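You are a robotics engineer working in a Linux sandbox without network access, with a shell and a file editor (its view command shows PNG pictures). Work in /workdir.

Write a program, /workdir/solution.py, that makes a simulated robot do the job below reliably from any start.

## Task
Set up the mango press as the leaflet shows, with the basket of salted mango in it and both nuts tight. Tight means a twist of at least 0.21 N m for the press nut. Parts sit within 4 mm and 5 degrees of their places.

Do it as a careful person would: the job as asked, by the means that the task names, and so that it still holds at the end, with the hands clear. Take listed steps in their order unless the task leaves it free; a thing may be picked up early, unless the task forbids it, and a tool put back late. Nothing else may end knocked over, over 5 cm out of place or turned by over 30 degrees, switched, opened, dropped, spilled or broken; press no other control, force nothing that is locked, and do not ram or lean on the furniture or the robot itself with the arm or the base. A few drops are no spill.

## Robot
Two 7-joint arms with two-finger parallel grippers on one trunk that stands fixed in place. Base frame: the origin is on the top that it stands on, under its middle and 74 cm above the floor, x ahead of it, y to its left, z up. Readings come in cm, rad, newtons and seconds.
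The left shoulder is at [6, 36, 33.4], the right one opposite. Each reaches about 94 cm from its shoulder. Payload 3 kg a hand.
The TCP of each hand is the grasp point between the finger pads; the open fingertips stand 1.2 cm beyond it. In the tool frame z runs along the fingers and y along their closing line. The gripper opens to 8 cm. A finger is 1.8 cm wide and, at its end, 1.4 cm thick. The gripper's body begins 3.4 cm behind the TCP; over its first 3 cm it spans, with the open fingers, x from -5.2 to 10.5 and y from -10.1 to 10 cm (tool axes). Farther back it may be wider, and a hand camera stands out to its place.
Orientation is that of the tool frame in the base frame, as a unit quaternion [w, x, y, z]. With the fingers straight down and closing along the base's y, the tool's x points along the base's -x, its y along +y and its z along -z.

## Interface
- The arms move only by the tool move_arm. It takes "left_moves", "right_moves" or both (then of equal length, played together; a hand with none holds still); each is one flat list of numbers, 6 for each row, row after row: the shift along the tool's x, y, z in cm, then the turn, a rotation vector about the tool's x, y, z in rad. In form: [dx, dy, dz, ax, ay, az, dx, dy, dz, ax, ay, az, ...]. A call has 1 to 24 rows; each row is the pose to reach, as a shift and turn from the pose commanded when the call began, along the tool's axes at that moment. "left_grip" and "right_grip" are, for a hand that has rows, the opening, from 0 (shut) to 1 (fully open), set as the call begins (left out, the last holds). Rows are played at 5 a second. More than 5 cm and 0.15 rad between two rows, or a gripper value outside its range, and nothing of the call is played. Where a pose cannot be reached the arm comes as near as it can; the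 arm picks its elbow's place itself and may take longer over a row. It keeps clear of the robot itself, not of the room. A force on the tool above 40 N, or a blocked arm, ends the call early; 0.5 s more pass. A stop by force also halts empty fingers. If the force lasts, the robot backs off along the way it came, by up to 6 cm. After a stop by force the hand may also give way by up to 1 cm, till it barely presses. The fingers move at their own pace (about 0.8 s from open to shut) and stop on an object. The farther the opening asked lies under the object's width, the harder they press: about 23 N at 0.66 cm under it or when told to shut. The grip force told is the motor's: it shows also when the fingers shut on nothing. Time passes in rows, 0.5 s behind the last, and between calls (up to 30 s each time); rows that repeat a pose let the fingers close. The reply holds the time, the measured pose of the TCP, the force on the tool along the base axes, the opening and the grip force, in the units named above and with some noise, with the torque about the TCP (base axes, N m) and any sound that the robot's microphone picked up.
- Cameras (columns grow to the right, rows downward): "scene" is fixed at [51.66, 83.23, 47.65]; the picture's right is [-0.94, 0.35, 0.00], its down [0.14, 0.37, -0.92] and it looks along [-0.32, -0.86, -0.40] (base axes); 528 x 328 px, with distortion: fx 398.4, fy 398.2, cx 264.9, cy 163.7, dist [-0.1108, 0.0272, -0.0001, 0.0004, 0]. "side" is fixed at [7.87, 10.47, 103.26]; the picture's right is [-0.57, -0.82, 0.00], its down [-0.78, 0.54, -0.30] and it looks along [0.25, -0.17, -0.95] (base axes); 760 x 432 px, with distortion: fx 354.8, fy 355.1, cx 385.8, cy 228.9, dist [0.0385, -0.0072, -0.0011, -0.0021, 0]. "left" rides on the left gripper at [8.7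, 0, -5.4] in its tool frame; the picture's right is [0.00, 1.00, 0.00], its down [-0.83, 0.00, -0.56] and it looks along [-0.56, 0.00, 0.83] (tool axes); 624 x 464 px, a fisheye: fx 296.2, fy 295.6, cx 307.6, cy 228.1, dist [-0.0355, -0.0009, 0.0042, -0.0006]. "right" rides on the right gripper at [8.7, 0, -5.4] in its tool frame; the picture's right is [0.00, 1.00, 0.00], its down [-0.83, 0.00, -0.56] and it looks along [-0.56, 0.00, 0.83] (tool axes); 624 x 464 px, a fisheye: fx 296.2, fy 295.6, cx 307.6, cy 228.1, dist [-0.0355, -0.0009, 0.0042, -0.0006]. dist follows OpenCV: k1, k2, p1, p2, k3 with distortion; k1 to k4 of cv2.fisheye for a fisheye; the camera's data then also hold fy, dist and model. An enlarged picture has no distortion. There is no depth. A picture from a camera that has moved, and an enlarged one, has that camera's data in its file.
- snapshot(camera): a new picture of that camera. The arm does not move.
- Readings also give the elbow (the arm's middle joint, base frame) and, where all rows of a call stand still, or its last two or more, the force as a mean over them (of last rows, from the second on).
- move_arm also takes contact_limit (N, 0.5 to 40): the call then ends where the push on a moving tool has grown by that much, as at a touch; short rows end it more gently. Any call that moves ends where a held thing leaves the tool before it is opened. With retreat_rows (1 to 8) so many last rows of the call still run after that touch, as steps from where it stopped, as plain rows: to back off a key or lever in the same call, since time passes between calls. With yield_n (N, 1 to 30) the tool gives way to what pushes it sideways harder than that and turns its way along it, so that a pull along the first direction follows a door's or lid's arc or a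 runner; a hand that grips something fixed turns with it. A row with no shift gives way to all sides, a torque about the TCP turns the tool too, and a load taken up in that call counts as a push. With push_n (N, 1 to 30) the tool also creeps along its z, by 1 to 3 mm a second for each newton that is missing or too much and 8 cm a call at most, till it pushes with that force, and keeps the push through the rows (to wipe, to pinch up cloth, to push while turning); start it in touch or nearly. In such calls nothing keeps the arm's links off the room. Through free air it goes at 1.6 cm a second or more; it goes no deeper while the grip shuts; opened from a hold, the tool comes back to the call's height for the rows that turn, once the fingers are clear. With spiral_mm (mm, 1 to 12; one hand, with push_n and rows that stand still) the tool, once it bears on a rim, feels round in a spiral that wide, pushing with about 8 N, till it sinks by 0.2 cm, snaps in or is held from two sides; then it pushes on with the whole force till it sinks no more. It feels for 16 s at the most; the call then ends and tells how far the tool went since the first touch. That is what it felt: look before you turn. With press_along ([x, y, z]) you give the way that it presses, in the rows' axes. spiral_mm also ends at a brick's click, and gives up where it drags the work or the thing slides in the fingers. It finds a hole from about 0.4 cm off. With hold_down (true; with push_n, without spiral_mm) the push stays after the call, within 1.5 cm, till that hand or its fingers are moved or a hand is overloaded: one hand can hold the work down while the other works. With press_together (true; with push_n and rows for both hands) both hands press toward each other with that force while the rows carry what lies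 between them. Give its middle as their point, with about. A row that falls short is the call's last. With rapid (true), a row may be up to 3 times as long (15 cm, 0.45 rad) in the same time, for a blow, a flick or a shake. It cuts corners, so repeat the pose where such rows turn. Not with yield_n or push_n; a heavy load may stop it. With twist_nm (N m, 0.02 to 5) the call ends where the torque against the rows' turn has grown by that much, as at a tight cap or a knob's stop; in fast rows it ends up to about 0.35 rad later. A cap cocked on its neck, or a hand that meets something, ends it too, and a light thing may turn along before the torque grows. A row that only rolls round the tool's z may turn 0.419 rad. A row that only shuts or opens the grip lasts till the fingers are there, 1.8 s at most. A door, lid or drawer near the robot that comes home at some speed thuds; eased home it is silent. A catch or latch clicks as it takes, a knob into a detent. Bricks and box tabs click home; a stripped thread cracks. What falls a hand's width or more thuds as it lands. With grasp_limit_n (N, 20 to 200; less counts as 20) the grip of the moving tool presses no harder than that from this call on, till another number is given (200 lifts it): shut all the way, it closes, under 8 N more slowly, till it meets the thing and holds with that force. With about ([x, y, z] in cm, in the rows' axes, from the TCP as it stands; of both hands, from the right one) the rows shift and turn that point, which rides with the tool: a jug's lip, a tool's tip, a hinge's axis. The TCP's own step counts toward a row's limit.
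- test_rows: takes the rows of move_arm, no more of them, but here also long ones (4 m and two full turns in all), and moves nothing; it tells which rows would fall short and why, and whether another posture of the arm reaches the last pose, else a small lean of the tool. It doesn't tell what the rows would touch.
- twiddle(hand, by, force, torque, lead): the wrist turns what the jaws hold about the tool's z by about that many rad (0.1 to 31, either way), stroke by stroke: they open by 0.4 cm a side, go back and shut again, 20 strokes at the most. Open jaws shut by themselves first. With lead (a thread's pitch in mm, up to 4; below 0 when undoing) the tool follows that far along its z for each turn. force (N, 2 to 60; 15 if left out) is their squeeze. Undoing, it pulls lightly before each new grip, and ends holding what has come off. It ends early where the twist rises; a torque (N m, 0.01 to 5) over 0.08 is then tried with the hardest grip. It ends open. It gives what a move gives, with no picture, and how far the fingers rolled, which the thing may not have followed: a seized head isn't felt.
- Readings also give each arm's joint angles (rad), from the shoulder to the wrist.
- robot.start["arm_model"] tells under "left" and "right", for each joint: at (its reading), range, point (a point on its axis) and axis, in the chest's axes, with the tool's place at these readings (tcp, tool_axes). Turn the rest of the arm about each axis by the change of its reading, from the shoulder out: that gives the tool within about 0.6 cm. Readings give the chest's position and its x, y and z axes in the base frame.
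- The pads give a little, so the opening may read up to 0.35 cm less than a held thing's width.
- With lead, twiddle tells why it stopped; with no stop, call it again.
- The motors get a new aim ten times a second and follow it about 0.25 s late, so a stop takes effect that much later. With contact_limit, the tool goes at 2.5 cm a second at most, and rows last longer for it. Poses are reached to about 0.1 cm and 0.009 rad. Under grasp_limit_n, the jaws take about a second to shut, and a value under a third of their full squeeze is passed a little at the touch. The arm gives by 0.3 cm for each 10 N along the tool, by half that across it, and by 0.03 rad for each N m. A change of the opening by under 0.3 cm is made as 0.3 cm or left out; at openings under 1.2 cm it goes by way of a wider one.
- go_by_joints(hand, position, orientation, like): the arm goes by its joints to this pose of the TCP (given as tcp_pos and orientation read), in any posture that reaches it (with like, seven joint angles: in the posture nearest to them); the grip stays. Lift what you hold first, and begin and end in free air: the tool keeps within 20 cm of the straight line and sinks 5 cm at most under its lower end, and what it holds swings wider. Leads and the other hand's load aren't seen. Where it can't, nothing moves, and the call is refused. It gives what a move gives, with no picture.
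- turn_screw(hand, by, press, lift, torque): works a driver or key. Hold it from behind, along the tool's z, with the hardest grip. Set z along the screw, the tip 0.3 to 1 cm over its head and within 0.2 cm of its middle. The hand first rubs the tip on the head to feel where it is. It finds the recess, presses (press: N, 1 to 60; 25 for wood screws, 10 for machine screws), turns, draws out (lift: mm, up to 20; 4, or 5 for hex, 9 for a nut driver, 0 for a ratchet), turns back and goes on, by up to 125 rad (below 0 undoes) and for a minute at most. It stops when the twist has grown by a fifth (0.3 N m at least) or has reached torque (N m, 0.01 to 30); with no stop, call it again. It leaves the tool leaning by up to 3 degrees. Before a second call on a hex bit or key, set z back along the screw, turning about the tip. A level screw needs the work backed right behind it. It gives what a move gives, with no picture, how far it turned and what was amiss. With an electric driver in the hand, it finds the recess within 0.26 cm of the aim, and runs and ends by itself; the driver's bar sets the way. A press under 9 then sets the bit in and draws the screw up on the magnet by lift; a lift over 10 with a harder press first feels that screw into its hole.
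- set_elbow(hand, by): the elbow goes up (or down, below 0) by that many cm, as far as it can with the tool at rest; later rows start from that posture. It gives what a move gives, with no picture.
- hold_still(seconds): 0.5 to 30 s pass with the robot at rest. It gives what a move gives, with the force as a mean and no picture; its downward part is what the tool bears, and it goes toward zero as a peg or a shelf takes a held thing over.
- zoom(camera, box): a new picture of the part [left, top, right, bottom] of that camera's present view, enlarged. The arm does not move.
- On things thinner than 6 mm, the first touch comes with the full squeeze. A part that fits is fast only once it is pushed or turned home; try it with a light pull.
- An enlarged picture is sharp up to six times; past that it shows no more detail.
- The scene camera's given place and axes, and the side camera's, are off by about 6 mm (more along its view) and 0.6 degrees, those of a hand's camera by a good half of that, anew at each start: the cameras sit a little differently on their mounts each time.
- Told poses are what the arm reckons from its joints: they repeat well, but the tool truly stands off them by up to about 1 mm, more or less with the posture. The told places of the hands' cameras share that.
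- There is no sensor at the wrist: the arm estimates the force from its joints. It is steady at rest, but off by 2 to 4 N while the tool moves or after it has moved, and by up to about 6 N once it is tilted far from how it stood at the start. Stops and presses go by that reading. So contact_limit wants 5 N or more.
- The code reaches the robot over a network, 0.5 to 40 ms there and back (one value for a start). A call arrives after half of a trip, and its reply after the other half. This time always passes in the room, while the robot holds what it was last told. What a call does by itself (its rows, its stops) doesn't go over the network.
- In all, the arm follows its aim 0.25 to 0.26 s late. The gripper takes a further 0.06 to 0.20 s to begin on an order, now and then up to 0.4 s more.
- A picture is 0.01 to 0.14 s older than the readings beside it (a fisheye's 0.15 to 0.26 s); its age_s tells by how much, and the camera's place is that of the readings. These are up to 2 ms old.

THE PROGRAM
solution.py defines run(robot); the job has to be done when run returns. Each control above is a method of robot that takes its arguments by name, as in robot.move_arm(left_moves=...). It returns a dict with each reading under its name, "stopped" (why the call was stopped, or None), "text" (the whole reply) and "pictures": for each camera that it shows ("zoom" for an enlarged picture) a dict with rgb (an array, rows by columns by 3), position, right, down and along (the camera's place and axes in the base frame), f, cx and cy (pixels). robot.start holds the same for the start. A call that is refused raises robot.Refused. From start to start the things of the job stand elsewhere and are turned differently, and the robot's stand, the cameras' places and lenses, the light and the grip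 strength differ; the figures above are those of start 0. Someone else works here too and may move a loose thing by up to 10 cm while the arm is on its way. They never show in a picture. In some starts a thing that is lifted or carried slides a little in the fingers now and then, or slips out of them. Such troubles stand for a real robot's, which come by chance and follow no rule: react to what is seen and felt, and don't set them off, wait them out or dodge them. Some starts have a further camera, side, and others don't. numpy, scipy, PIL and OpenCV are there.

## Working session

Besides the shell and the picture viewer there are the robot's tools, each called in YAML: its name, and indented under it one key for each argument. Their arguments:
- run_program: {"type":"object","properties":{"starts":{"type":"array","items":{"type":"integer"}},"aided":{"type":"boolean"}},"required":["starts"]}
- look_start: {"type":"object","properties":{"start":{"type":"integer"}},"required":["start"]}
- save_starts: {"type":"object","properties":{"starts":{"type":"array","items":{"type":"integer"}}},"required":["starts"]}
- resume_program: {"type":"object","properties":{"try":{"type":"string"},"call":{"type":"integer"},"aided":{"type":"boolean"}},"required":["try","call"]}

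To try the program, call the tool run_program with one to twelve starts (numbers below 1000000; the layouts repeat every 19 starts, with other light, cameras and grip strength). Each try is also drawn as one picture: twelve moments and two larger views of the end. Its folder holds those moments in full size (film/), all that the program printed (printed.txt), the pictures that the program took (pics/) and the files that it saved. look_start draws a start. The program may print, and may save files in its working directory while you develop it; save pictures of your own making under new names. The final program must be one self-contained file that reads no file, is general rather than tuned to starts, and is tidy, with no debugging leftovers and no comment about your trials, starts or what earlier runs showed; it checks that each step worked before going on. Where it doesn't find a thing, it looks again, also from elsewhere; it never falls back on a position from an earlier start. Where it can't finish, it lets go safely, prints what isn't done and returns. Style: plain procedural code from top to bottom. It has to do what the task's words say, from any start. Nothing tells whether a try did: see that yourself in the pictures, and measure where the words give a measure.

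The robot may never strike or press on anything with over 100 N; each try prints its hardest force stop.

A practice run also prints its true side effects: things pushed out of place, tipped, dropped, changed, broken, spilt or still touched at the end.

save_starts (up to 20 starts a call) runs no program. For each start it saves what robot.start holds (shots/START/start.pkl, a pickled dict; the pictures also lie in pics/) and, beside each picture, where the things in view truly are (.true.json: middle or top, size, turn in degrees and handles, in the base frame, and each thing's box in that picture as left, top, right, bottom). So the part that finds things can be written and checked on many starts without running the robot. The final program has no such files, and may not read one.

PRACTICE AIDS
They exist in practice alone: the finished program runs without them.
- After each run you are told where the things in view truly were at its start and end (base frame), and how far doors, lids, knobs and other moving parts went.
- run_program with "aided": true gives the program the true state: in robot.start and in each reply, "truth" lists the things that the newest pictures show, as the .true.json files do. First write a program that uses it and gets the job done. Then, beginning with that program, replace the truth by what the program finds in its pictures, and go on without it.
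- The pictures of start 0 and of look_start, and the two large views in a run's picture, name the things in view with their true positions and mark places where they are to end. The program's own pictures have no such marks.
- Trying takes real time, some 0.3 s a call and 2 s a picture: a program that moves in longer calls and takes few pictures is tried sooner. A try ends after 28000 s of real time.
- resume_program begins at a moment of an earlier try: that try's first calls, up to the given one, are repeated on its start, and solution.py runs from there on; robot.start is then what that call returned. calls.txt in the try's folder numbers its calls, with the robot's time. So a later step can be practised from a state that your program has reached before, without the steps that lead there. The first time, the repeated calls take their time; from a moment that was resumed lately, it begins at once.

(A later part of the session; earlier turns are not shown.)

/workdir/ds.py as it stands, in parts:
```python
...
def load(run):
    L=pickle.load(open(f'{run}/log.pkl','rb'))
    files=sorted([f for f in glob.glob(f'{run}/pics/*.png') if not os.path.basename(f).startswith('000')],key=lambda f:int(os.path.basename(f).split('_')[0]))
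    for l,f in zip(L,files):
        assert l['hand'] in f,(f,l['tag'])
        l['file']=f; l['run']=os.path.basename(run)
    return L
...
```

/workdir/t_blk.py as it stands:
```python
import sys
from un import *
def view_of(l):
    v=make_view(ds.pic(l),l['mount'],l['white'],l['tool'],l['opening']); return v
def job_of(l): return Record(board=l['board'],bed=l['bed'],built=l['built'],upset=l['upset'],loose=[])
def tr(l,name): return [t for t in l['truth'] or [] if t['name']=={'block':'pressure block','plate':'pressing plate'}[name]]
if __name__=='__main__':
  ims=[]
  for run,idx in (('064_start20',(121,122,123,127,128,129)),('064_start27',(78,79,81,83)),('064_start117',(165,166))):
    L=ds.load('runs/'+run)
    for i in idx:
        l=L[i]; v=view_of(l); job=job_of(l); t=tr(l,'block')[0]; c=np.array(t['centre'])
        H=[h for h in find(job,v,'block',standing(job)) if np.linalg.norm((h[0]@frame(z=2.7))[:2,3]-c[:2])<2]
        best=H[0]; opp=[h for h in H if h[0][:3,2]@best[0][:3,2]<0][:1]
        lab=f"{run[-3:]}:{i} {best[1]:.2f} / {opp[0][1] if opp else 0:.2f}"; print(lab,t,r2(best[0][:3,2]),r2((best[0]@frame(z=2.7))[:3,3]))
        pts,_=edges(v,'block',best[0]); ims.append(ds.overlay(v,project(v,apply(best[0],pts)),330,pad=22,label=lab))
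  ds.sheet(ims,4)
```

```bash
cd /workdir; for s in 111 118; do echo == $s; grep -E "CHAOS|SHIFT|LET GO|ELBOW|  stop|SOUND|PLAN .* none" runs/066_start$s/log.txt | grep -v "changed by as much" | cut -c1-170; done
```

```text
== 111
[136 p17]   stop move_arm stopped in row 5 (left hand): the held thing left the tool; the commanded pose is now the measured one [35.4, -14.15, 13.46] [0.9, -0.2, 0.1]
[136 p17] LET GO while lifting the basket: stopped in row 5 (left hand): the held thing left the tool
[143 p18] LET GO the basket has been moved
[192 p25] SHIFT plate left [23.54, 21.45, 3.84] -150 -> [16.67, -6.0, 6.72] -60 lean -25 68 cost 20.7 room 1.9
[240 p27] LET GO the plate had to be stood in the open first
[247 p28] CHAOS laid plate [[([16.4, -5.3, 3.6], 90)]] after tries 1
[257 p28] SHIFT plate left [16.8, -5.78, 3.04] -120 -> [28.55, 29.1, 7.52] 60 lean -25 68 cost 16.9 room 0.7
[264 p29] LET GO the plate has been moved
[273 p29] SHIFT plate right [15.84, -4.31, 4.18] 119 -> [27.95, 20.43, 4.02] 69 lean 0 45 cost 18.3 room 1.2
[325 p31] LET GO the plate had to be stood in the open first
[336 p31] PLAN plate none
[336 p31] SHIFT plate left [28.08, 20.65, 3.84] -120 -> [30.56, 21.26, 7.52] 60 lean -25 68 cost 22.9 room 2.5
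[344 p32] LET GO the plate has been moved
[350 p32] SHIFT plate left [28.28, 21.81, 3.84] -120 -> [37.33, -16.14, 7.52] -120 lean -25 68 cost 20.4 room 3.6
[400 p34] LET GO the plate had to be stood in the open first
[406 p35] CHAOS laid plate [[([36.2, -19.0, 2.5], 141)]] after tries 4
[421 p36] LET GO the plate has been moved
[432 p36] PLAN plate none
[432 p36] SHIFT plate right [35.76, -19.42, 3.91] 53 -> [38.01, -23.55, 3.91] 21 lean 0 0 cost 11.3 room 1.6
[470 p38] LET GO the plate had to be stood in the open first
[476 p38] PLAN plate none
[476 p38] SHIFT plate right [38.11, -23.51, 3.9] 21 -> [38.0, -18.55, 3.9] 29 lean 10 10 cost 8.3 room 3.3
[512 p40] LET GO the plate had to be stood in the open first
[517 p40] PLAN plate none
[517 p40] SHIFT plate right [38.0, -18.55, 3.9] 29 -> [38.01, -23.55, 3.9] 21 lean 10 10 cost 8.5 room 2.7
[520 p41] LET GO the plate has been moved
[520 p41] PLAN plate none
[530 p41] SHIFT plate left [37.74, -18.62, 3.91] -157 -> [38.0, -13.55, 3.91] 123 lean 0 0 cost 11.4 room 1.3
[572 p43] LET GO the plate had to be stood in the open first
[589 p43] SHIFT plate right [38.11, -13.72, 3.88] 123 -> [27.95, 20.43, 4.65] 69 lean -20 52 cost 30.1 room 0.5
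[599 p44] LET GO the plate has been moved
[599 p44] SHIFT plate right [37.83, -13.79, 3.87] 130 -> [27.95, 20.43, 4.66] 69 lean -20 52 cost 35.5 room 1.1
[652 p46] LET GO the plate had to be stood in the open first
[690 p48]   stop move_arm stopped in row 5 (right hand): the held thing left the tool; the commanded pose is now the measured one [28.32, 21.03, 10.26] [-0.7, -0.7, -1.9]
[690 p48] LET GO while lifting the plate: stopped in row 5 (right hand): the held thing left the tool
[726 p50] CHAOS picked plate tries 9
[726 p50] LET GO None
[746 p50] PLAN block none
[746 p50] SHIFT block left [21.61, 10.59, 4.96] 30 -> [41.68, -32.02, 3.48] -160 lean -20 55 cost 25.2 room 1.2
[770 p52]   stop move_arm stopped in row 11 (left hand): the held thing left the tool; the commanded pose is now the measured one [21.77, 10.65, 15.11] [-0.2, 0.8, 0.1]
[770 p52] LET GO while taking the block into the open: stopped in row 11 (left hand): the held thing left the tool
[781 p52] SHIFT block left [21.7, 10.77, 4.98] 0 -> [35.25, 28.12, 4.28] 80 lean -20 55 cost 29.1 room 3.0
[789 p53] LET GO the block has been moved
[804 p53] PLAN block none
[804 p53] LET GO neither hand can get at the block
[1017 p65] PLAN block none
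[1017 p65] LET GO neither hand can get at the block
[1232 p77] SHIFT block left [25.45, -7.01, 4.96] 30 -> [16.14, -11.24, 3.48] -80 lean -20 55 cost 19.4 room 0.8
[1239 p78] LET GO the block is no longer where it was
[1448 p90] SHIFT block left [25.66, -6.71, 4.96] 30 -> [15.22, 25.34, 3.48] -80 lean -20 55 cost 34.8 room 0.7
[1455 p91] LET GO the block is no longer where it was
[1681 p103] PLAN block none
[1681 p103] LET GO neither hand can get at the block
[1886 p115] SHIFT block left [25.63, -6.9, 4.96] 30 -> [15.29, -11.15, 3.48] -60 lean -20 55 cost 37.1 room 0.7
[1894 p116] LET GO the block is no longer where it was
[2109 p128] SHIFT block left [25.63, -6.85, 4.96] 30 -> [14.0, -9.31, 3.48] -40 lean -20 55 cost 45.0 room 0.7
[2116 p129] LET GO the block is no longer where it was
[2345 p141] PLAN block none
[2345 p141] LET GO neither hand can get at the block
[2537 p153] SHIFT block left [28.81, 38.01, 2.51] 0 -> [32.94, 30.44, 3.3] -12 lean 30 30 cost 14.1 room 3.8
[2549 p154] LET GO the block has been moved
[2558 p154] PLAN block none
[2558 p154] LET GO neither hand can get at the block
[2769 p166] PLAN block none
[2769 p166] PLAN block none
[2769 p166] SHIFT block left [25.58, -7.06, 4.96] 30 -> [39.65, -19.03, 4.28] -140 lean -20 55 cost 53.5 room 0.7
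[2776 p167] LET GO the block is no longer where it was
[2986 p177] PLAN block none
[2986 p177] LET GO neither hand can get at the block
[3182 p189] LET GO the block was not found
[3290 p195] SHIFT block left [25.58, -7.1, 4.96] 30 -> [29.84, 33.8, 4.28] 60 lean -20 55 cost 61.8 room 0.8
[3297 p196] LET GO the block is no longer where it was
[3297 p196] CHAOS FAILED block [[([12.1, 24.3, 2.0], 90)]]
[3518 p208] PLAN nut none
[3518 p208] SHIFT nut left [29.52, -21.33, 2.71] 0 -> [19.59, 38.23, 5.76] 20 lean -20 66 cost 12.1 room 1.2
[3570 p210] LET GO the nut had to be stood in the open first
[3576 p211] CHAOS laid nut [[([30.0, -13.2, 1.5], 0), ([20.9, 38.7, 0.7], 180)]] after tries 1
[3578 p211]   stop REFUSED go_by_joints was refused (it found no way there; nothing moved)
[3592 p212] LET GO the nut has been moved
[3672 p215] LET GO the nut lay upside down
[3721 p218] CHAOS picked nut tries 3
[3721 p218] LET GO None
== 118
[104 p10]   stop move_arm stopped in row 6 (right hand): the held thing left the tool; the commanded pose is now the measured one [33.82, 19.96, 11.38] [1.4, -1.4, 0.3]
[104 p10] LET GO while lifting the dish: stopped in row 6 (right hand): the held thing left the tool
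[112 p11] LET GO the dish has been moved
[136 p13]   stop move_arm stopped in row 8 (right hand): the held thing left the tool; the commanded pose is now the measured one [31.52, 22.88, 13.79] [0.7, -2.3, 0.5]
[136 p13] LET GO while lifting the dish: stopped in row 8 (right hand): the held thing left the tool
[204 p22] LET GO the basket has been moved
[253 p29] SHIFT plate right [23.74, 22.36, 3.84] 60 -> [18.85, 13.27, 6.72] 80 lean -25 68 cost 7.6 room 1.8
[283 p31] LET GO the plate had to be stood in the open first
[290 p32] CHAOS laid plate [[([18.1, 16.3, 1.7], 141)]] after tries 1
[292 p32]   stop REFUSED go_by_joints was refused (it found no way there; nothing moved)
[303 p32] SHIFT plate left [19.07, 13.39, 3.04] -150 -> [14.61, -9.91, 6.72] -60 lean -25 68 cost 26.2 room 0.6
[313 p33] LET GO the plate has been moved
[313 p33] PLAN plate none
[324 p33] SHIFT plate right [17.4, 16.65, 3.12] 140 -> [27.88, 20.16, 3.91] 69 lean 0 0 cost 7.9 room 3.1
[363 p35] LET GO the plate had to be stood in the open first
[368 p35] PLAN plate none
[368 p35] SHIFT plate right [27.88, 20.16, 3.91] 69 -> [32.88, 20.16, 3.91] 64 lean 0 0 cost 6.9 room 2.5
[371 p36] LET GO the plate has been moved
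[371 p36] PLAN plate none
[371 p36] SHIFT plate right [28.1, 20.03, 3.89] -117 -> [32.88, 20.16, 3.94] -116 lean 0 0 cost 10.6 room 1.5
[416 p38] LET GO the plate had to be stood in the open first
[422 p38] PLAN plate none
[422 p38] SHIFT plate right [32.88, 20.16, 3.94] 64 -> [27.88, 20.16, 3.94] 69 lean 0 0 cost 6.6 room 1.6
[458 p40] LET GO the plate had to be stood in the open first
[463 p40] PLAN plate none
[463 p40] SHIFT plate right [27.88, 20.16, 3.94] 69 -> [32.88, 20.16, 3.94] 64 lean 0 0 cost 6.9 room 2.5
[496 p42] LET GO the plate had to be stood in the open first
[501 p42] PLAN plate none
[501 p42] SHIFT plate right [32.88, 20.16, 3.94] 64 -> [27.88, 20.16, 3.94] 69 lean 0 0 cost 6.6 room 1.6
[535 p44] LET GO the plate had to be stood in the open first
[540 p44] PLAN plate none
[540 p44] SHIFT plate right [27.88, 20.16, 3.94] 69 -> [32.88, 20.16, 3.94] 64 lean 0 0 cost 6.9 room 2.5
[572 p46] LET GO the plate had to be stood in the open first
[578 p46] PLAN plate none
[578 p46] SHIFT plate right [32.88, 20.16, 3.94] 64 -> [27.88, 20.16, 3.94] 69 lean 0 0 cost 6.6 room 1.6
[611 p48] LET GO the plate had to be stood in the open first
[616 p48] PLAN plate none
[616 p48] SHIFT plate right [27.88, 20.16, 3.94] 69 -> [32.88, 20.16, 3.94] 64 lean 0 0 cost 6.9 room 2.5
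[650 p50] LET GO the plate had to be stood in the open first
[655 p50] PLAN plate none
[655 p50] SHIFT plate right [32.88, 20.16, 3.94] 64 -> [27.88, 20.16, 3.94] 69 lean 0 0 cost 6.6 room 1.6
[689 p52] LET GO the plate had to be stood in the open first
[694 p52] PLAN plate none
[694 p52] SHIFT plate right [27.88, 20.16, 3.94] 69 -> [32.88, 20.16, 3.94] 64 lean 0 0 cost 6.9 room 2.5
[728 p54] LET GO the plate had to be stood in the open first
[734 p54] PLAN plate none
[734 p54] SHIFT plate right [32.88, 20.16, 3.94] 64 -> [27.88, 20.16, 3.94] 69 lean 0 0 cost 6.6 room 1.6
[767 p56] LET GO the plate had to be stood in the open first
[773 p56] PLAN plate none
[773 p56] SHIFT plate right [27.88, 20.16, 3.94] 69 -> [32.88, 20.16, 3.94] 64 lean 0 0 cost 6.9 room 2.5
[806 p58] LET GO the plate had to be stood in the open first
[812 p58] PLAN plate none
[812 p58] SHIFT plate right [32.88, 20.16, 3.94] 64 -> [27.88, 20.16, 3.94] 69 lean 0 0 cost 6.6 room 1.6
[844 p60] LET GO the plate had to be stood in the open first
[849 p60] PLAN plate none
[849 p60] SHIFT plate right [27.88, 20.16, 3.94] 69 -> [32.88, 20.16, 3.94] 64 lean 0 0 cost 6.9 room 2.5
[881 p62] LET GO the plate had to be stood in the open first
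[887 p62] CHAOS FAILED plate [[([27.7, 19.7, 2.5], 140)]]
[920 p64] PLAN block none
[920 p64] PLAN block none
[920 p64] PLAN block none
[954 p66] CHAOS picked block tries 1
[954 p66] LET GO None
[979 p66] SHIFT nut left [29.36, -23.85, 2.71] 0 -> [34.81, 32.86, 6.56] 80 lean -20 66 cost 15.3 room 1.3
[1033 p68] LET GO the nut had to be stood in the open first
[1039 p69] CHAOS laid nut [[([35.1, 34.0, 1.5], 180), ([39.0, -26.3, 1.5], 0)]] after tries 1
[1059 p70] LET GO the nut has been moved
[1088 p72]   stop move_arm stopped in row 7 (right hand): the held thing left the tool; the commanded pose is now the measured one [35.12, 33.88, 11.9] [1.9, -1.4, 2.6]
[1088 p72] LET GO while lifting the nut: stopped in row 7 (right hand): the held thing left the tool
[1134 p75]   stop REFUSED go_by_joints was refused (it found no way there; nothing moved)
[1134 p75] LET GO the nut lay upside down
[1235 p78] LET GO the nut lay upside down
[1282 p81] CHAOS picked nut tries 5
[1282 p81] LET GO None
```

```bash
cd /workdir && for s in 20 27; do echo == $s; grep -E "CHAOS|SHIFT|LET GO|ELBOW|  stop|SOUND|PLAN .* none" runs/066_start$s/log.txt | grep -v "changed by as much" | grep -v "had to be stood" | cut -c1-130; done
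```

```text
== 20
[149 p17]   stop move_arm stopped in row 12 (right hand): the held thing left the tool; the commanded pose is now the measured one
[149 p17] SOUND heard: thud
[149 p17] LET GO while lifting the basket: stopped in row 12 (right hand): the held thing left the tool
[155 p18] LET GO the basket has been moved
[202 p25] SHIFT plate right [26.82, 23.76, 3.84] 60 -> [37.61, -19.75, 7.52] -80 lean -25 68 cost 14.6 room 0.8
[254 p28] CHAOS laid plate [[([38.9, -22.6, 2.5], 141)]] after tries 1
[258 p28] ELBOW gap 0.4 [4.12, -48.21, 63.6] [37.68, -20.07, 27.25]
[258 p28]   stop go_by_joints stopped (right hand): the arm was blocked (forearm on something outside); the commanded pose is now 
[269 p28] SHIFT plate left [37.39, -19.88, 3.84] 30 -> [39.33, -18.77, 7.52] -160 lean -25 68 cost 8.9 room 1.7
[277 p29] LET GO the plate has been moved
[286 p29] SHIFT plate right [39.09, -23.02, 3.89] -75 -> [27.89, 20.38, 4.64] 69 lean -20 52 cost 35.5 room 0.6
[336 p31]   stop move_arm stopped in row 6 (right hand): the held thing left the tool; the commanded pose is now the measured one 
[349 p31] PLAN plate none
[349 p31] PLAN plate none
[349 p31] SHIFT plate right [27.64, 20.38, 3.84] 0 -> [29.38, -35.92, 6.72] -20 lean -25 68 cost 16.7 room 1.4
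[362 p32] LET GO the plate has been moved
[375 p32] SHIFT plate left [29.37, 23.08, 3.84] 180 -> [14.35, -12.36, 6.72] -60 lean -25 68 cost 11.6 room 1.1
[433 p35] CHAOS laid plate [[([16.4, -15.0, 1.7], 141)]] after tries 4
[445 p36] LET GO the plate has been moved
[445 p36] PLAN plate none
[445 p36] SHIFT plate left [16.99, -15.25, 3.12] -30 -> [33.02, -23.6, 3.94] -66 lean 0 0 cost 12.7 room 1.3
[500 p38]   stop move_arm stopped in row 8 (left hand): the held thing left the tool; the commanded pose is now the measured one [
[506 p38] PLAN plate none
[506 p38] SHIFT plate left [33.02, -23.6, 3.94] -66 -> [38.01, -18.59, 3.94] -60 lean 0 0 cost 8.5 room 2.1
[508 p39] LET GO the plate has been moved
[508 p39] PLAN plate none
[508 p39] SHIFT plate left [31.37, -20.07, 3.92] -66 -> [33.02, -23.6, 3.93] -66 lean 0 0 cost 14.2 room 0.9
[536 p41] LET GO the plate has been moved
[543 p41] PLAN plate none
[543 p41] SHIFT plate left [31.59, -20.54, 3.76] -75 -> [33.02, -23.6, 3.89] -66 lean 20 20 cost 29.5 room 0.8
[546 p42] LET GO the plate has been moved
[546 p42] PLAN plate none
[546 p42] SHIFT plate left [31.39, -20.05, 3.93] 114 -> [33.02, -23.6, 3.93] -66 lean 0 0 cost 17.6 room 0.9
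[610 p44] PLAN plate none
[610 p44] SHIFT plate left [33.02, -23.6, 3.93] -66 -> [38.01, -18.59, 3.93] -60 lean 0 0 cost 8.6 room 2.1
[652 p46] PLAN plate none
[652 p46] SHIFT plate left [38.01, -18.59, 3.93] -60 -> [33.02, -23.6, 3.93] -66 lean 0 0 cost 8.9 room 1.3
[696 p48] PLAN plate none
[696 p48] SHIFT plate left [33.02, -23.6, 3.93] -66 -> [38.01, -18.59, 3.93] -60 lean 0 0 cost 8.6 room 2.1
[738 p50] PLAN plate none
[738 p50] SHIFT plate left [38.01, -18.59, 3.93] -60 -> [33.02, -23.6, 3.93] -66 lean 0 0 cost 8.9 room 1.3
[778 p52] PLAN plate none
[778 p52] SHIFT plate left [33.02, -23.6, 3.93] -66 -> [38.01, -18.59, 3.93] -60 lean 0 0 cost 8.6 room 2.1
[818 p54] PLAN plate none
[818 p54] SHIFT plate left [38.01, -18.59, 3.93] -60 -> [33.02, -23.6, 3.93] -66 lean 0 0 cost 8.9 room 1.3
[858 p56] PLAN plate none
[858 p56] SHIFT plate left [33.02, -23.6, 3.93] -66 -> [38.01, -18.59, 3.93] -60 lean 0 0 cost 8.6 room 2.1
[896 p58] PLAN plate none
[896 p58] SHIFT plate left [38.01, -18.59, 3.93] -60 -> [33.02, -23.6, 3.93] -66 lean 0 0 cost 8.9 room 1.3
[934 p60] PLAN plate none
[934 p60] SHIFT plate left [33.02, -23.6, 3.93] -66 -> [38.01, -18.59, 3.93] -60 lean 0 0 cost 8.6 room 2.1
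[966 p62]   stop move_arm stopped in row 6 (left hand): the held thing left the tool; the commanded pose is now the measured one [
[966 p62] LET GO while taking the plate into the open: stopped in row 6 (left hand): the held thing left the tool
[972 p62] PLAN plate none
[972 p62] SHIFT plate left [33.09, -23.62, 4.04] -65 -> [38.01, -18.59, 3.91] -60 lean 0 0 cost 8.5 room 2.2
[975 p63] LET GO the plate has been moved
[975 p63] CHAOS FAILED plate [[([33.5, -17.7, 2.5], 141)]]
[1014 p65] SHIFT block right [26.64, 33.75, 4.96] 90 -> [41.19, 22.66, 4.28] 160 lean -20 55 cost 8.6 room 3.6
[1054 p68] CHAOS laid block [[([41.8, 22.3, 2.8], 90)]] after tries 1
[1063 p68]   stop REFUSED go_by_joints was refused (it found no way there; nothing moved)
[1076 p68] SHIFT block left [41.01, 22.56, 4.96] 30 -> [26.87, 24.14, 4.28] 60 lean -20 55 cost 22.4 room 1.1
[1082 p69] LET GO the block has been moved
[1082 p69] PLAN block none
[1082 p69] SHIFT block left [42.21, 22.23, 3.37] -19 -> [37.88, 25.41, 3.39] -18 lean 0 0 cost 11.2 room 1.0
[1094 p70] LET GO the block has been moved
[1102 p70] SHIFT block right [42.1, 22.32, 3.37] -20 -> [27.89, 20.38, 4.0] 69 lean -10 52 cost 19.5 room 1.3
[1155 p72] SHIFT block right [27.99, 20.56, 4.96] -120 -> [17.54, -25.02, 3.48] 80 lean -20 55 cost 28.5 room 2.9
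[1198 p74]   stop move_arm stopped in row 18 (right hand): the held thing left the tool; the commanded pose is now the measured on
[1198 p74] SOUND heard: thud
[1198 p74] LET GO while taking the block into the open: stopped in row 18 (right hand): the held thing left the tool
[1212 p74] SHIFT block left [27.98, 20.65, 4.95] -120 -> [23.56, 41.69, 3.48] 20 lean -20 55 cost 19.3 room 3.0
[1244 p76]   stop move_arm stopped in row 10 (left hand): the held thing left the tool; the commanded pose is now the measured one
[1244 p76] LET GO while taking the block into the open: stopped in row 10 (left hand): the held thing left the tool
[1257 p76] PLAN block none
[1257 p76] SHIFT block right [28.19, 20.9, 4.97] -120 -> [21.92, -36.47, 3.48] -20 lean -20 55 cost 9.9 room 3.1
[1328 p79] CHAOS laid block [[([19.7, -37.6, 2.0], 90)]] after tries 6
[1342 p80] LET GO the block has been moved
[1342 p80] PLAN block none
[1342 p80] LET GO neither hand can get at the block
[1553 p92] PLAN block none
[1553 p92] LET GO neither hand can get at the block
[1748 p104] PLAN block none
[1748 p104] LET GO neither hand can get at the block
[1967 p116] PLAN block none
[1967 p116] LET GO neither hand can get at the block
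[2186 p128] PLAN block none
[2186 p128] LET GO neither hand can get at the block
[2402 p140] PLAN block none
[2402 p140] LET GO neither hand can get at the block
[2622 p152] PLAN block none
[2622 p152] LET GO neither hand can get at the block
[2826 p164] PLAN block none
[2826 p164] LET GO neither hand can get at the block
[3042 p176] PLAN block none
[3042 p176] LET GO neither hand can get at the block
[3128 p181] PLAN block none
[3128 p181] LET GO neither hand can get at the block
[3328 p193] PLAN block none
[3328 p193] LET GO neither hand can get at the block
[3547 p206] LET GO the block is no longer where it was
[3755 p218] PLAN block none
[3755 p218] LET GO neither hand can get at the block
[3970 p230] PLAN block none
[3970 p230] LET GO neither hand can get at the block
[4181 p242] PLAN block none
[4181 p242] LET GO neither hand can get at the block
[4181 p242] CHAOS FAILED block [[([19.7, -37.6, 2.0], 90)]]
[4404 p254] PLAN nut none
[4404 p254] SHIFT nut left [21.79, -1.13, 2.71] -30 -> [15.77, -11.02, 5.76] -60 lean -20 66 cost 9.7 room 1.1
[4433 p256]   stop move_arm stopped in row 20 (left hand): the held thing left the tool; the commanded pose is now the measured on
[4433 p256] SOUND heard: thud
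[4433 p256] LET GO while taking the nut into the open: stopped in row 20 (left hand): the held thing left the tool
[4436 p256] SHIFT nut left [21.84, -1.06, 2.72] -30 -> [29.08, 27.21, 6.56] 60 lean -20 66 cost 9.0 room 1.1
[4490 p259] CHAOS laid nut [[([29.6, 28.1, 1.5], 180), ([31.2, -11.7, 1.5], 0)]] after tries 2
[4515 p260] LET GO the nut has been moved
[4584 p263] LET GO the nut lay upside down
[4631 p266] CHAOS picked nut tries 3
[4631 p266] LET GO None
== 27
[170 p22] SHIFT plate left [21.8, 21.8, 3.84] 180 -> [16.47, -5.77, 6.72] -80 lean -25 68 cost 19.6 room 1.8
[226 p25] CHAOS laid plate [[([17.0, -7.7, 1.5], 180)]] after tries 1
[228 p25]   stop REFUSED go_by_joints was refused (it found no way there; nothing moved)
[234 p25] SHIFT plate left [16.47, -6.02, 3.04] 90 -> [27.2, 23.04, 7.52] 60 lean -25 68 cost 25.5 room 1.0
[247 p26] LET GO the plate has been moved
[262 p26] SHIFT plate right [16.86, -7.49, 2.98] 114 -> [27.91, 20.38, 3.72] 69 lean 10 49 cost 19.9 room 2.1
[321 p28] PLAN plate none
[321 p28] SHIFT plate right [27.74, 19.96, 3.92] 69 -> [27.9, 25.38, 3.92] 70 lean 0 0 cost 6.8 room 2.4
[327 p29] LET GO the plate has been moved
[327 p29] PLAN plate none
[327 p29] SHIFT plate right [27.58, 20.0, 3.91] -105 -> [32.91, 20.38, 3.92] -116 lean 0 0 cost 10.2 room 2.2
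[381 p31] PLAN plate none
[381 p31] SHIFT plate right [32.91, 20.38, 3.92] 64 -> [27.91, 20.38, 3.92] 69 lean 0 0 cost 6.6 room 1.7
[428 p33] PLAN plate none
[428 p33] SHIFT plate right [27.91, 20.38, 3.92] 69 -> [27.9, 25.38, 3.92] 70 lean 0 0 cost 6.5 room 2.5
[466 p35] SHIFT plate right [27.83, 25.19, 3.88] 70 -> [27.91, 20.38, 4.65] 69 lean -20 52 cost 14.4 room 0.8
[514 p37]   stop REFUSED go_by_joints was refused (it found no way there; nothing moved)
[514 p37] LET GO while taking the right arm aside: go_by_joints was refused (it found no way there
[528 p37] PLAN plate none
[528 p37] SHIFT plate left [28.03, 20.6, 3.84] -120 -> [22.75, 37.85, 6.72] 40 lean -25 68 cost 23.7 room 1.0
[535 p38] LET GO the plate has been moved
[544 p38] PLAN plate none
[544 p38] PLAN plate none
[544 p38] PLAN plate none
[579 p40] CHAOS picked plate tries 10
[579 p40] LET GO None
[598 p40] SHIFT block left [37.65, 33.04, 4.96] -120 -> [25.19, 32.53, 4.28] 40 lean -20 55 cost 8.1 room 1.0
[641 p43] CHAOS laid block [[([24.6, 31.7, 2.8], 90)]] after tries 1
[650 p43] SHIFT block right [25.37, 32.43, 4.96] 150 -> [36.0, -21.24, 4.28] -80 lean -20 55 cost 12.1 room 3.1
[658 p43] SOUND heard: thud
[659 p44] LET GO the block is no longer where it was
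[697 p46] PLAN block none
[697 p46] LET GO neither hand can get at the block
[907 p58] PLAN block none
[907 p58] LET GO neither hand can get at the block
[1108 p70] PLAN block none
[1108 p70] PLAN block none
[1108 p70] SHIFT block right [19.64, 32.89, 4.46] 150 -> [29.98, -33.35, 2.89] -40 lean -20 55 cost 18.6 room 0.4
[1117 p71] LET GO the block has been moved
[1117 p71] PLAN block none
[1117 p71] LET GO neither hand can get at the block
[1226 p77] PLAN block none
[1226 p77] LET GO neither hand can get at the block
[1445 p89] PLAN block none
[1445 p89] LET GO neither hand can get at the block
[1656 p101] PLAN block none
[1656 p101] LET GO neither hand can get at the block
[1754 p107] PLAN block none
[1754 p107] LET GO neither hand can get at the block
[1957 p119] PLAN block none
[1957 p119] LET GO neither hand can get at the block
[2167 p131] PLAN block none
[2167 p131] LET GO neither hand can get at the block
[2274 p137] PLAN block none
[2274 p137] LET GO neither hand can get at the block
[2333 p141] SHIFT block right [19.71, 32.57, 4.53] -150 -> [28.64, -30.68, 2.92] -40 lean -20 55 cost 11.3 room 2.9
[2356 p142] LET GO the block is no longer where it was
[2470 p148] SHIFT block left [25.7, -7.0, 4.96] 30 -> [14.15, 21.67, 3.48] -80 lean -20 55 cost 19.8 room 0.8
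[2477 p149] LET GO the block is no longer where it was
[2594 p155] PLAN block none
[2594 p155] LET GO neither hand can get at the block
[2820 p167] PLAN block none
[2820 p167] LET GO neither hand can get at the block
[2820 p167] CHAOS FAILED block [[([18.7, 33.3, 2.0], 90)]]
[3025 p179] SHIFT nut left [28.3, -24.01, 2.71] 0 -> [40.39, 41.59, 5.76] 80 lean -20 66 cost 8.4 room 1.7
[3094 p182] CHAOS laid nut [[([30.0, -13.2, 1.5], 0), ([40.6, 42.7, 0.7], 180)]] after tries 1
[3105 p183] LET GO the nut has been moved
[3173 p186] LET GO the nut lay upside down
[3221 p189] CHAOS picked nut tries 3
[3221 p189] LET GO None
```

```bash
cd /workdir; sed -n '/^\[422 p38\]/,/^\[463 p40\]/p' runs/066_start118/log.txt | cut -c1-200 | head -30; echo; sed -n '/^\[1342 p80\]/,/^\[1553 p92\]/p' runs/066_start20/log.txt | cut -c1-220 | sort | uniq -c | sort -k2,2 | head -40; echo;  sed -n '/^\[659 p44\]/,/^\[907 p58\]/p' runs/066_start27/log.txt | cut -c1-250 | uniq -c | head -40
```

```text
[422 p38] PLAN plate none
[422 p38] SHIFT plate right [32.88, 20.16, 3.94] 64 -> [27.88, 20.16, 3.94] 69 lean 0 0 cost 6.6 room 1.6
[431 p39]   locate plate [32.8, 20.54, 3.68] 0.45 err [0.4, 0.74, 2.68] tilt 141 yaw 174
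[445 p40]   locate plate [32.83, 20.56, 3.69] 0.46 err [0.43, 0.76, 2.69] tilt 141 yaw 174
[453 p40]   grip 24.6 7.06
[458 p40]   stop FORCE move_arm stopped in row 5 (right hand): the force on the tool changed by as much as was asked; the commanded pose now lies on the row's line, as far along as t [([57.98, 26.02, 
[458 p40] LET GO the plate had to be stood in the open first
[463 p40] PLAN plate none

      1 [1342 p80]   locate block [21.83, -36.04, -0.0] 0.18 err [2.13, 1.56, 0.7] tilt 90 yaw 71
      1 [1342 p80]   no: left hand would fall short: row 1, 2 (row 1: the arm is stretched; short by 1.3 cm and 0.209 rad; no clear pos
      1 [1342 p80]   no: left hand would fall short: row 1, 2 (row 1: the arm would meet the other arm; short by 0.6 cm and 0.087 rad; 
      1 [1342 p80]   no: left hand would fall short: row 1, 2 (row 1: the arm would meet the other arm; short by 3.9 cm and 0.489 rad; 
      1 [1342 p80]   no: left hand would fall short: row 1, 2, 3 (row 1: the arm would meet the other arm; short by 0.4 cm and 0.14 rad
      1 [1342 p80]   no: left hand would fall short: row 1, 2, 3 (row 1: the arm would meet the other arm; short by 0.9 cm and 0.192 ra
      1 [1342 p80]   no: left hand would fall short: row 1, 2, 3 (row 1: the arm would meet the other arm; short by 1.0 cm and 0.349 ra
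      1 [1342 p80]   no: left hand would fall short: row 1, 2, 3 (row 1: the arm would meet the other arm; short by 1.1 cm and 0.332 ra
      1 [1342 p80]   no: left hand would fall short: row 1, 2, 3 (row 1: the arm would meet the other arm; short by 1.3 cm and 0.122 ra
      1 [1342 p80]   no: left hand would fall short: row 1, 2, 3 (row 1: the arm would meet the other arm; short by 1.4 cm and 0.314 ra
      1 [1342 p80]   no: left hand would fall short: row 1, 2, 3 (row 1: the arm would meet the other arm; short by 2.0 cm and 0.436 ra
      1 [1342 p80]   no: left hand would fall short: row 1, 2, 3 (row 1: the arm would meet the other arm; short by 3.2 cm and 0.524 ra
      1 [1342 p80]   no: left hand would fall short: row 1, 2, 3 (row 1: the arm would meet the other arm; short by 3.3 cm and 0.279 ra
      1 [1342 p80]   no: left hand would fall short: row 2 (row 2: the arm would meet the robot's body; short by 7.3 cm and 0.0 rad; no
      1 [1342 p80]   no: left hand would fall short: row 2, 3 (row 2: the arm is stretched; short by 1.9 cm and 0.593 rad; no clear pos
      1 [1342 p80]   no: left hand would fall short: row 2, 3 (row 2: the arm is stretched; short by 4.6 cm and 1.065 rad; no clear pos
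      1 [1342 p80]   no: left hand would fall short: row 2, 3, 4 (row 2: the arm would meet the other arm; short by 2.3 cm and 0.82 rad
      1 [1342 p80] LET GO neither hand can get at the block
      1 [1342 p80] LET GO the block has been moved
      1 [1342 p80] PLAN block none
      1 [1357 p82] stock False [('bar', [23.75, -18.96, 0.8]), ('block', [21.26, -38.3, 1.98], 'FALLEN'), ('nut', [31.17, -11.77, 0.8]), ('nut', [21.96, -1.18, 0.8])]
      1 [1384 p83] stock False [('bar', [23.75, -18.96, 0.8]), ('block', [21.26, -38.3, 1.98], 'FALLEN'), ('nut', [21.97, -1.29, 0.8]), ('nut', [31.19, -11.81, 0.8])]
      1 [1399 p84] stock False [('bar', [23.75, -18.96, 0.8]), ('block', [21.26, -38.3, 1.98], 'FALLEN'), ('nut', [21.97, -1.29, 0.8]), ('nut', [31.19, -11.81, 0.8])]
      1 [1415 p85] stock False [('bar', [23.75, -18.78, 0.79]), ('block', [21.26, -38.3, 1.98], 'FALLEN'), ('nut', [21.85, -1.06, 0.8]), ('nut', [31.19, -11.81, 0.8])]
      1 [1438 p86] stock False [('bar', [23.75, -18.78, 0.79]), ('block', [21.26, -38.3, 1.98], 'FALLEN'), ('nut', [21.85, -1.06, 0.8]), ('nut', [31.19, -11.81, 0.8])]
      1 [1459 p87] stock False [('bar', [23.75, -18.78, 0.79]), ('block', [21.26, -38.3, 1.98], 'FALLEN'), ('nut', [21.85, -1.06, 0.8]), ('nut', [31.19, -11.81, 0.8])]
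      1 [1478 p88] stock False [('bar', [23.75, -18.78, 0.79]), ('block', [21.26, -38.3, 1.98], 'FALLEN'), ('nut', [21.85, -1.06, 0.8]), ('nut', [31.19, -11.81, 0.8])]
      1 [1500 p89] stock False [('bar', [23.75, -18.78, 0.79]), ('block', [21.26, -38.3, 1.98], 'FALLEN'), ('nut', [21.85, -1.06, 0.8]), ('nut', [31.2, -11.66, 0.8])]
      1 [1523 p90] stock False [('bar', [23.75, -18.78, 0.79]), ('block', [21.26, -38.3, 1.98], 'FALLEN'), ('nut', [21.85, -1.06, 0.8]), ('nut', [31.2, -11.66, 0.8])]
      1 [1540 p91] stock False [('bar', [23.75, -18.78, 0.79]), ('block', [21.26, -38.3, 1.98], 'FALLEN'), ('nut', [21.85, -1.06, 0.8]), ('nut', [31.16, -11.75, 0.8])]
      1 [1553 p92] stock False [('bar', [23.75, -18.78, 0.79]), ('block', [21.26, -38.3, 1.98], 'FALLEN'), ('nut', [21.85, -1.06, 0.8]), ('nut', [31.16, -11.75, 0.8])]

      1 [659 p44]   locate block [25.65, 32.54, 0.79] 0.02 err [6.95, -0.76, 1.49] tilt 90 yaw -5
      1 [659 p44] LET GO the block is no longer where it was
      1 [674 p46] stock True [('plate', [30.08, 29.82, 0.8]), ('bar', [23.79, -18.88, 0.8]), ('block', [19.39, 30.62, 1.99], 'FALLEN'), ('nut', [28.54, -23.98, 0.8]), ('nut', [30.03, -13.16, 0.8])]
      1 [697 p46]   no: right hand would fall short: row 1, 2 (row 1: the arm would meet the other arm; short by 8.7 cm and 0.0 rad; n
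      1 [697 p46]   no: right hand would fall short: row 1, 2 (row 1: the arm would meet the other arm; short by 12.0 cm and 0.035 rad
      1 [697 p46]   no: right hand would fall short: row 1, 2 (row 1: the arm would meet the other arm; short by 4.4 cm and 0.017 rad;
      1 [697 p46]   no: right hand would fall short: row 3, 4 (row 3: the arm would meet the other arm; short by 5.2 cm and 0.279 rad;
      1 [697 p46]   no: right hand would fall short: row 3, 4 (row 3: the arm would meet the other arm; short by 7.4 cm and 0.349 rad;
      1 [697 p46]   no: right hand would fall short: row 1, 2 (row 1: the arm would meet the other arm; short by 14.1 cm and 0.07 rad;
      1 [697 p46]   no: right hand would fall short: row 3, 4 (row 3: the arm would meet the other arm; short by 0.3 cm and 0.017 rad;
      1 [697 p46]   no: right hand would fall short: row 3, 4 (row 3: the arm would meet the other arm; short by 8.5 cm and 0.384 rad;
      1 [697 p46]   no: right hand would fall short: row 2 (row 2: the arm would meet the robot's body; short by 10.4 cm and 0.0 rad; 
      1 [697 p46]   no: right hand would fall short: row 1, 2 (row 1: the arm would meet the other arm; short by 17.1 cm and 0.122 rad
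      1 [697 p46]   no: right hand would fall short: row 3, 4 (row 3: the arm would meet the other arm; short by 9.1 cm and 0.419 rad;
      1 [697 p46]   no: right hand would fall short: row 1, 2 (row 1: the arm would meet the other arm; short by 11.4 cm and 0.122 rad
      1 [697 p46]   no: right hand would fall short: row 4 (row 4: the arm would meet the robot's body; short by 9.8 cm and 0.0 rad; n
      1 [697 p46]   no: right hand would fall short: row 1, 2 (row 1: the arm would meet the other arm; short by 13.0 cm and 0.175 rad
      1 [697 p46] PLAN block none
      1 [697 p46] LET GO neither hand can get at the block
      1 [702 p48] stock False [('plate', [30.11, 29.81, 0.8]), ('bar', [23.79, -18.9, 0.8]), ('block', [19.48, 30.55, 1.99], 'FALLEN'), ('nut', [28.55, -23.99, 0.8]), ('nut', [30.02, -13.18, 0.8])]
      1 [730 p49] stock False [('plate', [30.11, 29.81, 0.8]), ('bar', [23.79, -18.9, 0.8]), ('block', [19.48, 30.55, 1.99], 'FALLEN'), ('nut', [28.54, -24.01, 0.8]), ('nut', [30.02, -13.18, 0.8])]
      1 [745 p50] stock False [('plate', [30.11, 29.81, 0.8]), ('bar', [23.79, -18.9, 0.8]), ('block', [19.48, 30.55, 1.99], 'FALLEN'), ('nut', [28.54, -24.01, 0.8]), ('nut', [30.02, -13.18, 0.8])]
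      1 [761 p51] stock False [('plate', [30.11, 29.81, 0.8]), ('bar', [23.79, -18.9, 0.8]), ('block', [19.48, 30.55, 1.99], 'FALLEN'), ('nut', [28.54, -24.01, 0.8]), ('nut', [29.98, -13.11, 0.8])]
      1 [785 p52] stock False [('plate', [30.11, 29.81, 0.8]), ('bar', [23.79, -18.9, 0.8]), ('block', [19.48, 30.55, 1.99], 'FALLEN'), ('nut', [28.54, -24.01, 0.8]), ('nut', [29.98, -13.11, 0.8])]
      1 [806 p53] stock False [('plate', [30.11, 29.81, 0.8]), ('bar', [23.79, -18.9, 0.8]), ('block', [19.48, 30.55, 1.99], 'FALLEN'), ('nut', [28.54, -24.01, 0.8]), ('nut', [29.92, -13.18, 0.8])]
      1 [824 p54] stock False [('plate', [30.2, 29.8, 0.8]), ('bar', [23.79, -18.9, 0.8]), ('block', [19.48, 30.55, 1.99], 'FALLEN'), ('nut', [28.54, -24.01, 0.8]), ('nut', [29.92, -13.18, 0.8])]
      1 [845 p55] stock False [('plate', [30.2, 29.8, 0.8]), ('bar', [23.79, -18.9, 0.8]), ('block', [19.48, 30.55, 1.99], 'FALLEN'), ('nut', [28.54, -24.01, 0.8]), ('nut', [29.99, -13.16, 0.8])]
      1 [868 p56] stock False [('plate', [30.23, 29.79, 0.8]), ('bar', [23.79, -18.9, 0.8]), ('block', [19.48, 30.55, 1.99], 'FALLEN'), ('nut', [28.54, -24.01, 0.8]), ('nut', [29.99, -13.16, 0.8])]
      1 [884 p57] stock False [('plate', [30.23, 29.79, 0.8]), ('bar', [23.79, -18.9, 0.8]), ('block', [19.48, 30.55, 1.99], 'FALLEN'), ('nut', [28.54, -24.01, 0.8]), ('nut', [30.0, -13.19, 0.8])]
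      1 [897 p58] stock False [('plate', [30.23, 29.79, 0.8]), ('bar', [23.79, -18.9, 0.8]), ('block', [19.48, 30.55, 1.99], 'FALLEN'), ('nut', [28.54, -24.01, 0.8]), ('nut', [30.0, -13.19, 0.8])]
      1 [907 p58]   no: right hand would fall short: row 2, 3 (row 2: the arm would meet the other arm; short by 6.2 cm and 0.14 rad; 
```

```bash
cd /workdir && cat un.py | head -30; cat t_ev.py; cat sub.py; python3 - <<'E'
import pickle,glob,numpy as np
s=pickle.load(open(sorted(glob.glob('shots/*/start.pkl'))[0],'rb'))
import pprint; pprint.pprint(s['arm_model'],width=160)
E
```

```text
"""views from an unaided run's pictures"""
import ds,json,glob,os,numpy as np,cv2
globals().update(ds.src('a_head','b_arm','c_vision','d_job'))
def told(p):
    T=np.eye(4); T[:3]=np.column_stack([p[k] for k in("right","down","along","position")]); return T
def getpic(f):
    j=json.load(open(f[:-4]+'.json')); j['rgb']=cv2.imread(f)[:,:,::-1].copy(); return j
_l=ds.load('runs/048_start88'); CAM={l['hand']:inverse(l['tool'])@told(l['pic']) for l in _l[:2]}
def setup(run):
    F=sorted(f for f in glob.glob(f'runs/{run}/pics/*.png') if not os.path.basename(f).startswith('000'))
    job=Record(mount={h:np.eye(4) for h in HANDS},white={h:np.ones(3) for h in HANDS},built=[],loose=[],upset=None)
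    def V(f,w=8):
        if not f.endswith('png'): f=glob.glob(f'runs/{run}/pics/{f}_*.png')[0]
        h='left' if 'left' in f else 'right'; p=getpic(f); return make_view(p,job.mount[h],job.white[h],told(p)@inverse(CAM[h]),w)
    S=[V(f) for f in F[:2]]; job.board=find_base(S,'board')
    for h,v in zip(HANDS,S): job.white[h]=v.white=board_colour(v,job.board)
    job.bed=find_base(S,'bed')
    for h,v,fs in (('right',S[1],F[2:5]),('left',S[0],F[5:8])):
        job.mount[h],job.bed,job.board,s=calibrate([v]+[V(f) for f in fs],job.bed,job.board)
    return job,V
def seat(name,y=0): return frame(0,y,PARTS[name].seat-BOARD_TOP,90*DEG)
r2=lambda a:np.round(a,2).tolist()
"""fallen-part detection on the harness logs: per view best hit near truth and best false hit"""
import sys,time
from t_blk import *
from multiprocessing import Pool
def one(a):
    run,i,name=a; l=ds.load(run)[i]; v=view_of(l); job=job_of(l); job.upset=name; t=tr(l,name)[0]; c=np.array(t['centre'])
    N={'press bar':'bar','press nut':'nut','pressure block':'block','pressing plate':'plate'}
    scr=standing(job)+[(n,p) for n,p,tl in l['T'] if n in ('bar','plate') and n!=name and tl<5 and p[2,3]<2]
    t0=time.time(); H=find(job,v,name,scr); dt=time.time()-t0
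    mid=lambda p:(p@frame(z=PARTS[name].height/2))[:3,3]
    near=[h for h in H if np.linalg.norm(mid(h[0])[:2]-c[:2])<2.2]; far=[h for h in H if np.linalg.norm(mid(h[0])[:2]-c[:2])>=2.2]
    f=lambda h:'-' if not h else f"{h[0][1]:.2f} t{np.arccos(np.clip(h[0][0][2,2],-1,1))/DEG:.0f} e{np.linalg.norm(mid(h[0][0])[:2]-c[:2]):.1f}"
    ray=v.eye[:3,3]-c
    return f"{run[-6:]}:{i} {name} T{t['tilt']} {l['tag'][:6]} d{np.linalg.norm(ray):.0f} el{np.degrees(np.arcsin(ray[2]/np.linalg.norm(ray))):.0f} vis{int(in_sight(v,c[None]+[0,0,1.5],standing(job))[0])} | {f(near)} | false {f(far)} {dt:.0f}s"
if __name__=='__main__':
    J=[]
    for run,name,a,b in eval(sys.argv[1]):
        L=ds.load('runs/'+run); J+=[('runs/'+run,i,name) for i in range(a,b) if tr(L[i],name)]
    with Pool(os.cpu_count()) as p: print('\n'.join(p.map(one,J)))
def sub(p,*pairs):
    s=open(p).read()
    for a,b in pairs:
        assert s.count(a)==1,(p,a,s.count(a))
        s=s.replace(a,b)
    open(p,'w').write(s)
def func(p,name,new):
    import re
    s=open(p).read(); m=re.search(r'^def %s\(.*?(?=^\S|\Z)'%name,s.replace('\ndef ','\ndef '),re.S|re.M)
    i=s.index('def %s('%name); m=re.search(r'\n\n\n(?=\S)|\Z',s[i:]); j=i+m.start()
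    open(p,'w').write(s[:i]+new.strip('\n')+(s[j:] if s[j:] else '\n'))
{'left': {'at': [0.17418, -0.12915, 0.08604, 2.18393, 0.01239, 1.08629, 0.25342],
          'axis': [[0.0, 0.0, -1.0],
                   [0.1733, 0.9849, 0.0],
                   [0.1269, -0.0223, -0.9917],
                   [0.2566, 0.9665, 0.0111],
                   [-0.8567, 0.2221, 0.4656],
                   [0.2511, 0.968, 0.0002],
                   [-0.0002, -0.0001, 1.0]],
          'point': [[6.0, 36.0, 0.0],
                    [6.0, 36.0, 0.0],
                    [1.99, 36.71, 31.34],
                    [9.9, 34.59, 32.4],
                    [46.48, 25.0, 21.82],
                    [46.48, 25.0, 21.82],
                    [55.0, 22.79, 11.12]],
          'range': [[-2.86234, 2.86234],
                    [-1.72788, 1.72788],
                    [-2.86234, 2.86234],
                    [0.10472, 3.03687],
                    [-2.86234, 2.86234],
                    [-0.57596, 3.12414],
                    [-3.64774, 2.07694]],
          'slides': [False, False, False, False, False, False, False],
          'tcp': [55.01, 22.8, 1.12],
          'tool_axes': [[-1.0, 0.0003, -0.0002], [0.0003, 1.0, 0.0001], [0.0002, 0.0001, -1.0]]},
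 'right': {'at': [0.19635, 0.22427, 0.0754, 1.72613, -0.01763, 1.19136, 0.27663],
           'axis': [[0.0, 0.0, 1.0],
                    [-0.1951, 0.9808, 0.0],
                    [0.2181, 0.0434, 0.975],
                    [-0.2666, 0.9637, 0.0168],
                    [0.8938, 0.2537, -0.3698],
                    [-0.2729, 0.962, 0.0003],
                    [0.0004, 0.0005, -1.0]],
           'point': [[6.0, -36.0, 0.0],
                     [6.0, -36.0, 0.0],
                     [12.89, -34.63, 30.81],
                     [20.64, -32.45, 28.98],
                     [57.93, -22.02, 22.44],
                     [57.93, -22.02, 22.44],
                     [66.4, -19.61, 11.75]],
           'range': [[-2.86234, 2.86234],
                     [-1.72788, 1.72788],
                     [-2.86234, 2.86234],
                     [0.10472, 3.03687],
                     [-2.86234, 2.86234],
                     [-0.57596, 3.12414],
                     [-3.64774, 2.07694]],
           'slides': [False, False, False, False, False, False, False],
           'tcp': [66.41, -19.61, 1.75],
           'tool_axes': [[-1.0, 0.0002, -0.0004], [0.0002, 1.0, 0.0005], [0.0004, 0.0005, -1.0]]}}
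```

```bash
cd /workdir && for d in runs/04[7-9]* runs/05* runs/06[0-3]* runs/065*; do grep -h "left the tool" $d/printed.txt 2>/dev/null | awk '{print $3}'; done | sort | uniq -c; ls -d runs/04[7-9]* runs/05* runs/06[0-3]* runs/065* | wc -l; cat t_blk.py | head -20; cat ds.py | head -30
```

```text
      4 bar
      7 basket
      6 block
      9 dish
     19 nut
      7 plate
78
import sys
from un import *
def view_of(l):
    v=make_view(ds.pic(l),l['mount'],l['white'],l['tool'],l['opening']); return v
def job_of(l): return Record(board=l['board'],bed=l['bed'],built=l['built'],upset=l['upset'],loose=[])
def tr(l,name): return [t for t in l['truth'] or [] if t['name']=={'block':'pressure block','plate':'pressing plate'}[name]]
if __name__=='__main__':
  ims=[]
  for run,idx in (('064_start20',(121,122,123,127,128,129)),('064_start27',(78,79,81,83)),('064_start117',(165,166))):
    L=ds.load('runs/'+run)
    for i in idx:
        l=L[i]; v=view_of(l); job=job_of(l); t=tr(l,'block')[0]; c=np.array(t['centre'])
        H=[h for h in find(job,v,'block',standing(job)) if np.linalg.norm((h[0]@frame(z=2.7))[:2,3]-c[:2])<2]
        best=H[0]; opp=[h for h in H if h[0][:3,2]@best[0][:3,2]<0][:1]
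        lab=f"{run[-3:]}:{i} {best[1]:.2f} / {opp[0][1] if opp else 0:.2f}"; print(lab,t,r2(best[0][:3,2]),r2((best[0]@frame(z=2.7))[:3,3]))
        pts,_=edges(v,'block',best[0]); ims.append(ds.overlay(v,project(v,apply(best[0],pts)),330,pad=22,label=lab))
  ds.sheet(ims,4)
import pickle,glob,os,cv2,numpy as np
def src(*names):
    g={}
    exec(compile(''.join(open(f'/workdir/src/{n}.py').read() for n in names),'src','exec'),g)
    return g
def load(run):
    L=pickle.load(open(f'{run}/log.pkl','rb'))
    files=sorted([f for f in glob.glob(f'{run}/pics/*.png') if not os.path.basename(f).startswith('000')],key=lambda f:int(os.path.basename(f).split('_')[0]))
    for l,f in zip(L,files):
        assert l['hand'] in f,(f,l['tag'])
        l['file']=f; l['run']=os.path.basename(run)
    return L
def pic(l):
    return dict(l['pic'],rgb=cv2.imread(l['file'])[:,:,::-1].copy())
def overlay(view,px,n=460,pad=14,label='',colors=None):
    lo=px.min(0)-pad; hi=px.max(0)+pad; c=(lo+hi)/2; s=n/max(hi-lo)
    M=np.array([[-s,0,n/2+s*c[0]],[0,-s,n/2+s*c[1]]])
    im=cv2.warpAffine(np.ascontiguousarray(view.lens['rgb'][:,:,::-1]),M,(n,n),flags=cv2.INTER_CUBIC)
    for i,p in enumerate(px):
        q=M@[p[0],p[1],1]; cv2.circle(im,(int(q[0]*16),int(q[1]*16)),18,(0,255,0) if colors is None else colors[i],-1,cv2.LINE_AA,4)
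    cv2.putText(im,label,(4,16),0,0.5,(0,255,255),1,cv2.LINE_AA)
    return im
def sheet(ims,n,name='m.png'):
    ims=list(ims)
    while len(ims)%n: ims.append(np.zeros_like(ims[0]))
    cv2.imwrite(name,np.vstack([np.hstack(ims[i:i+n]) for i in range(0,len(ims),n)]))
```

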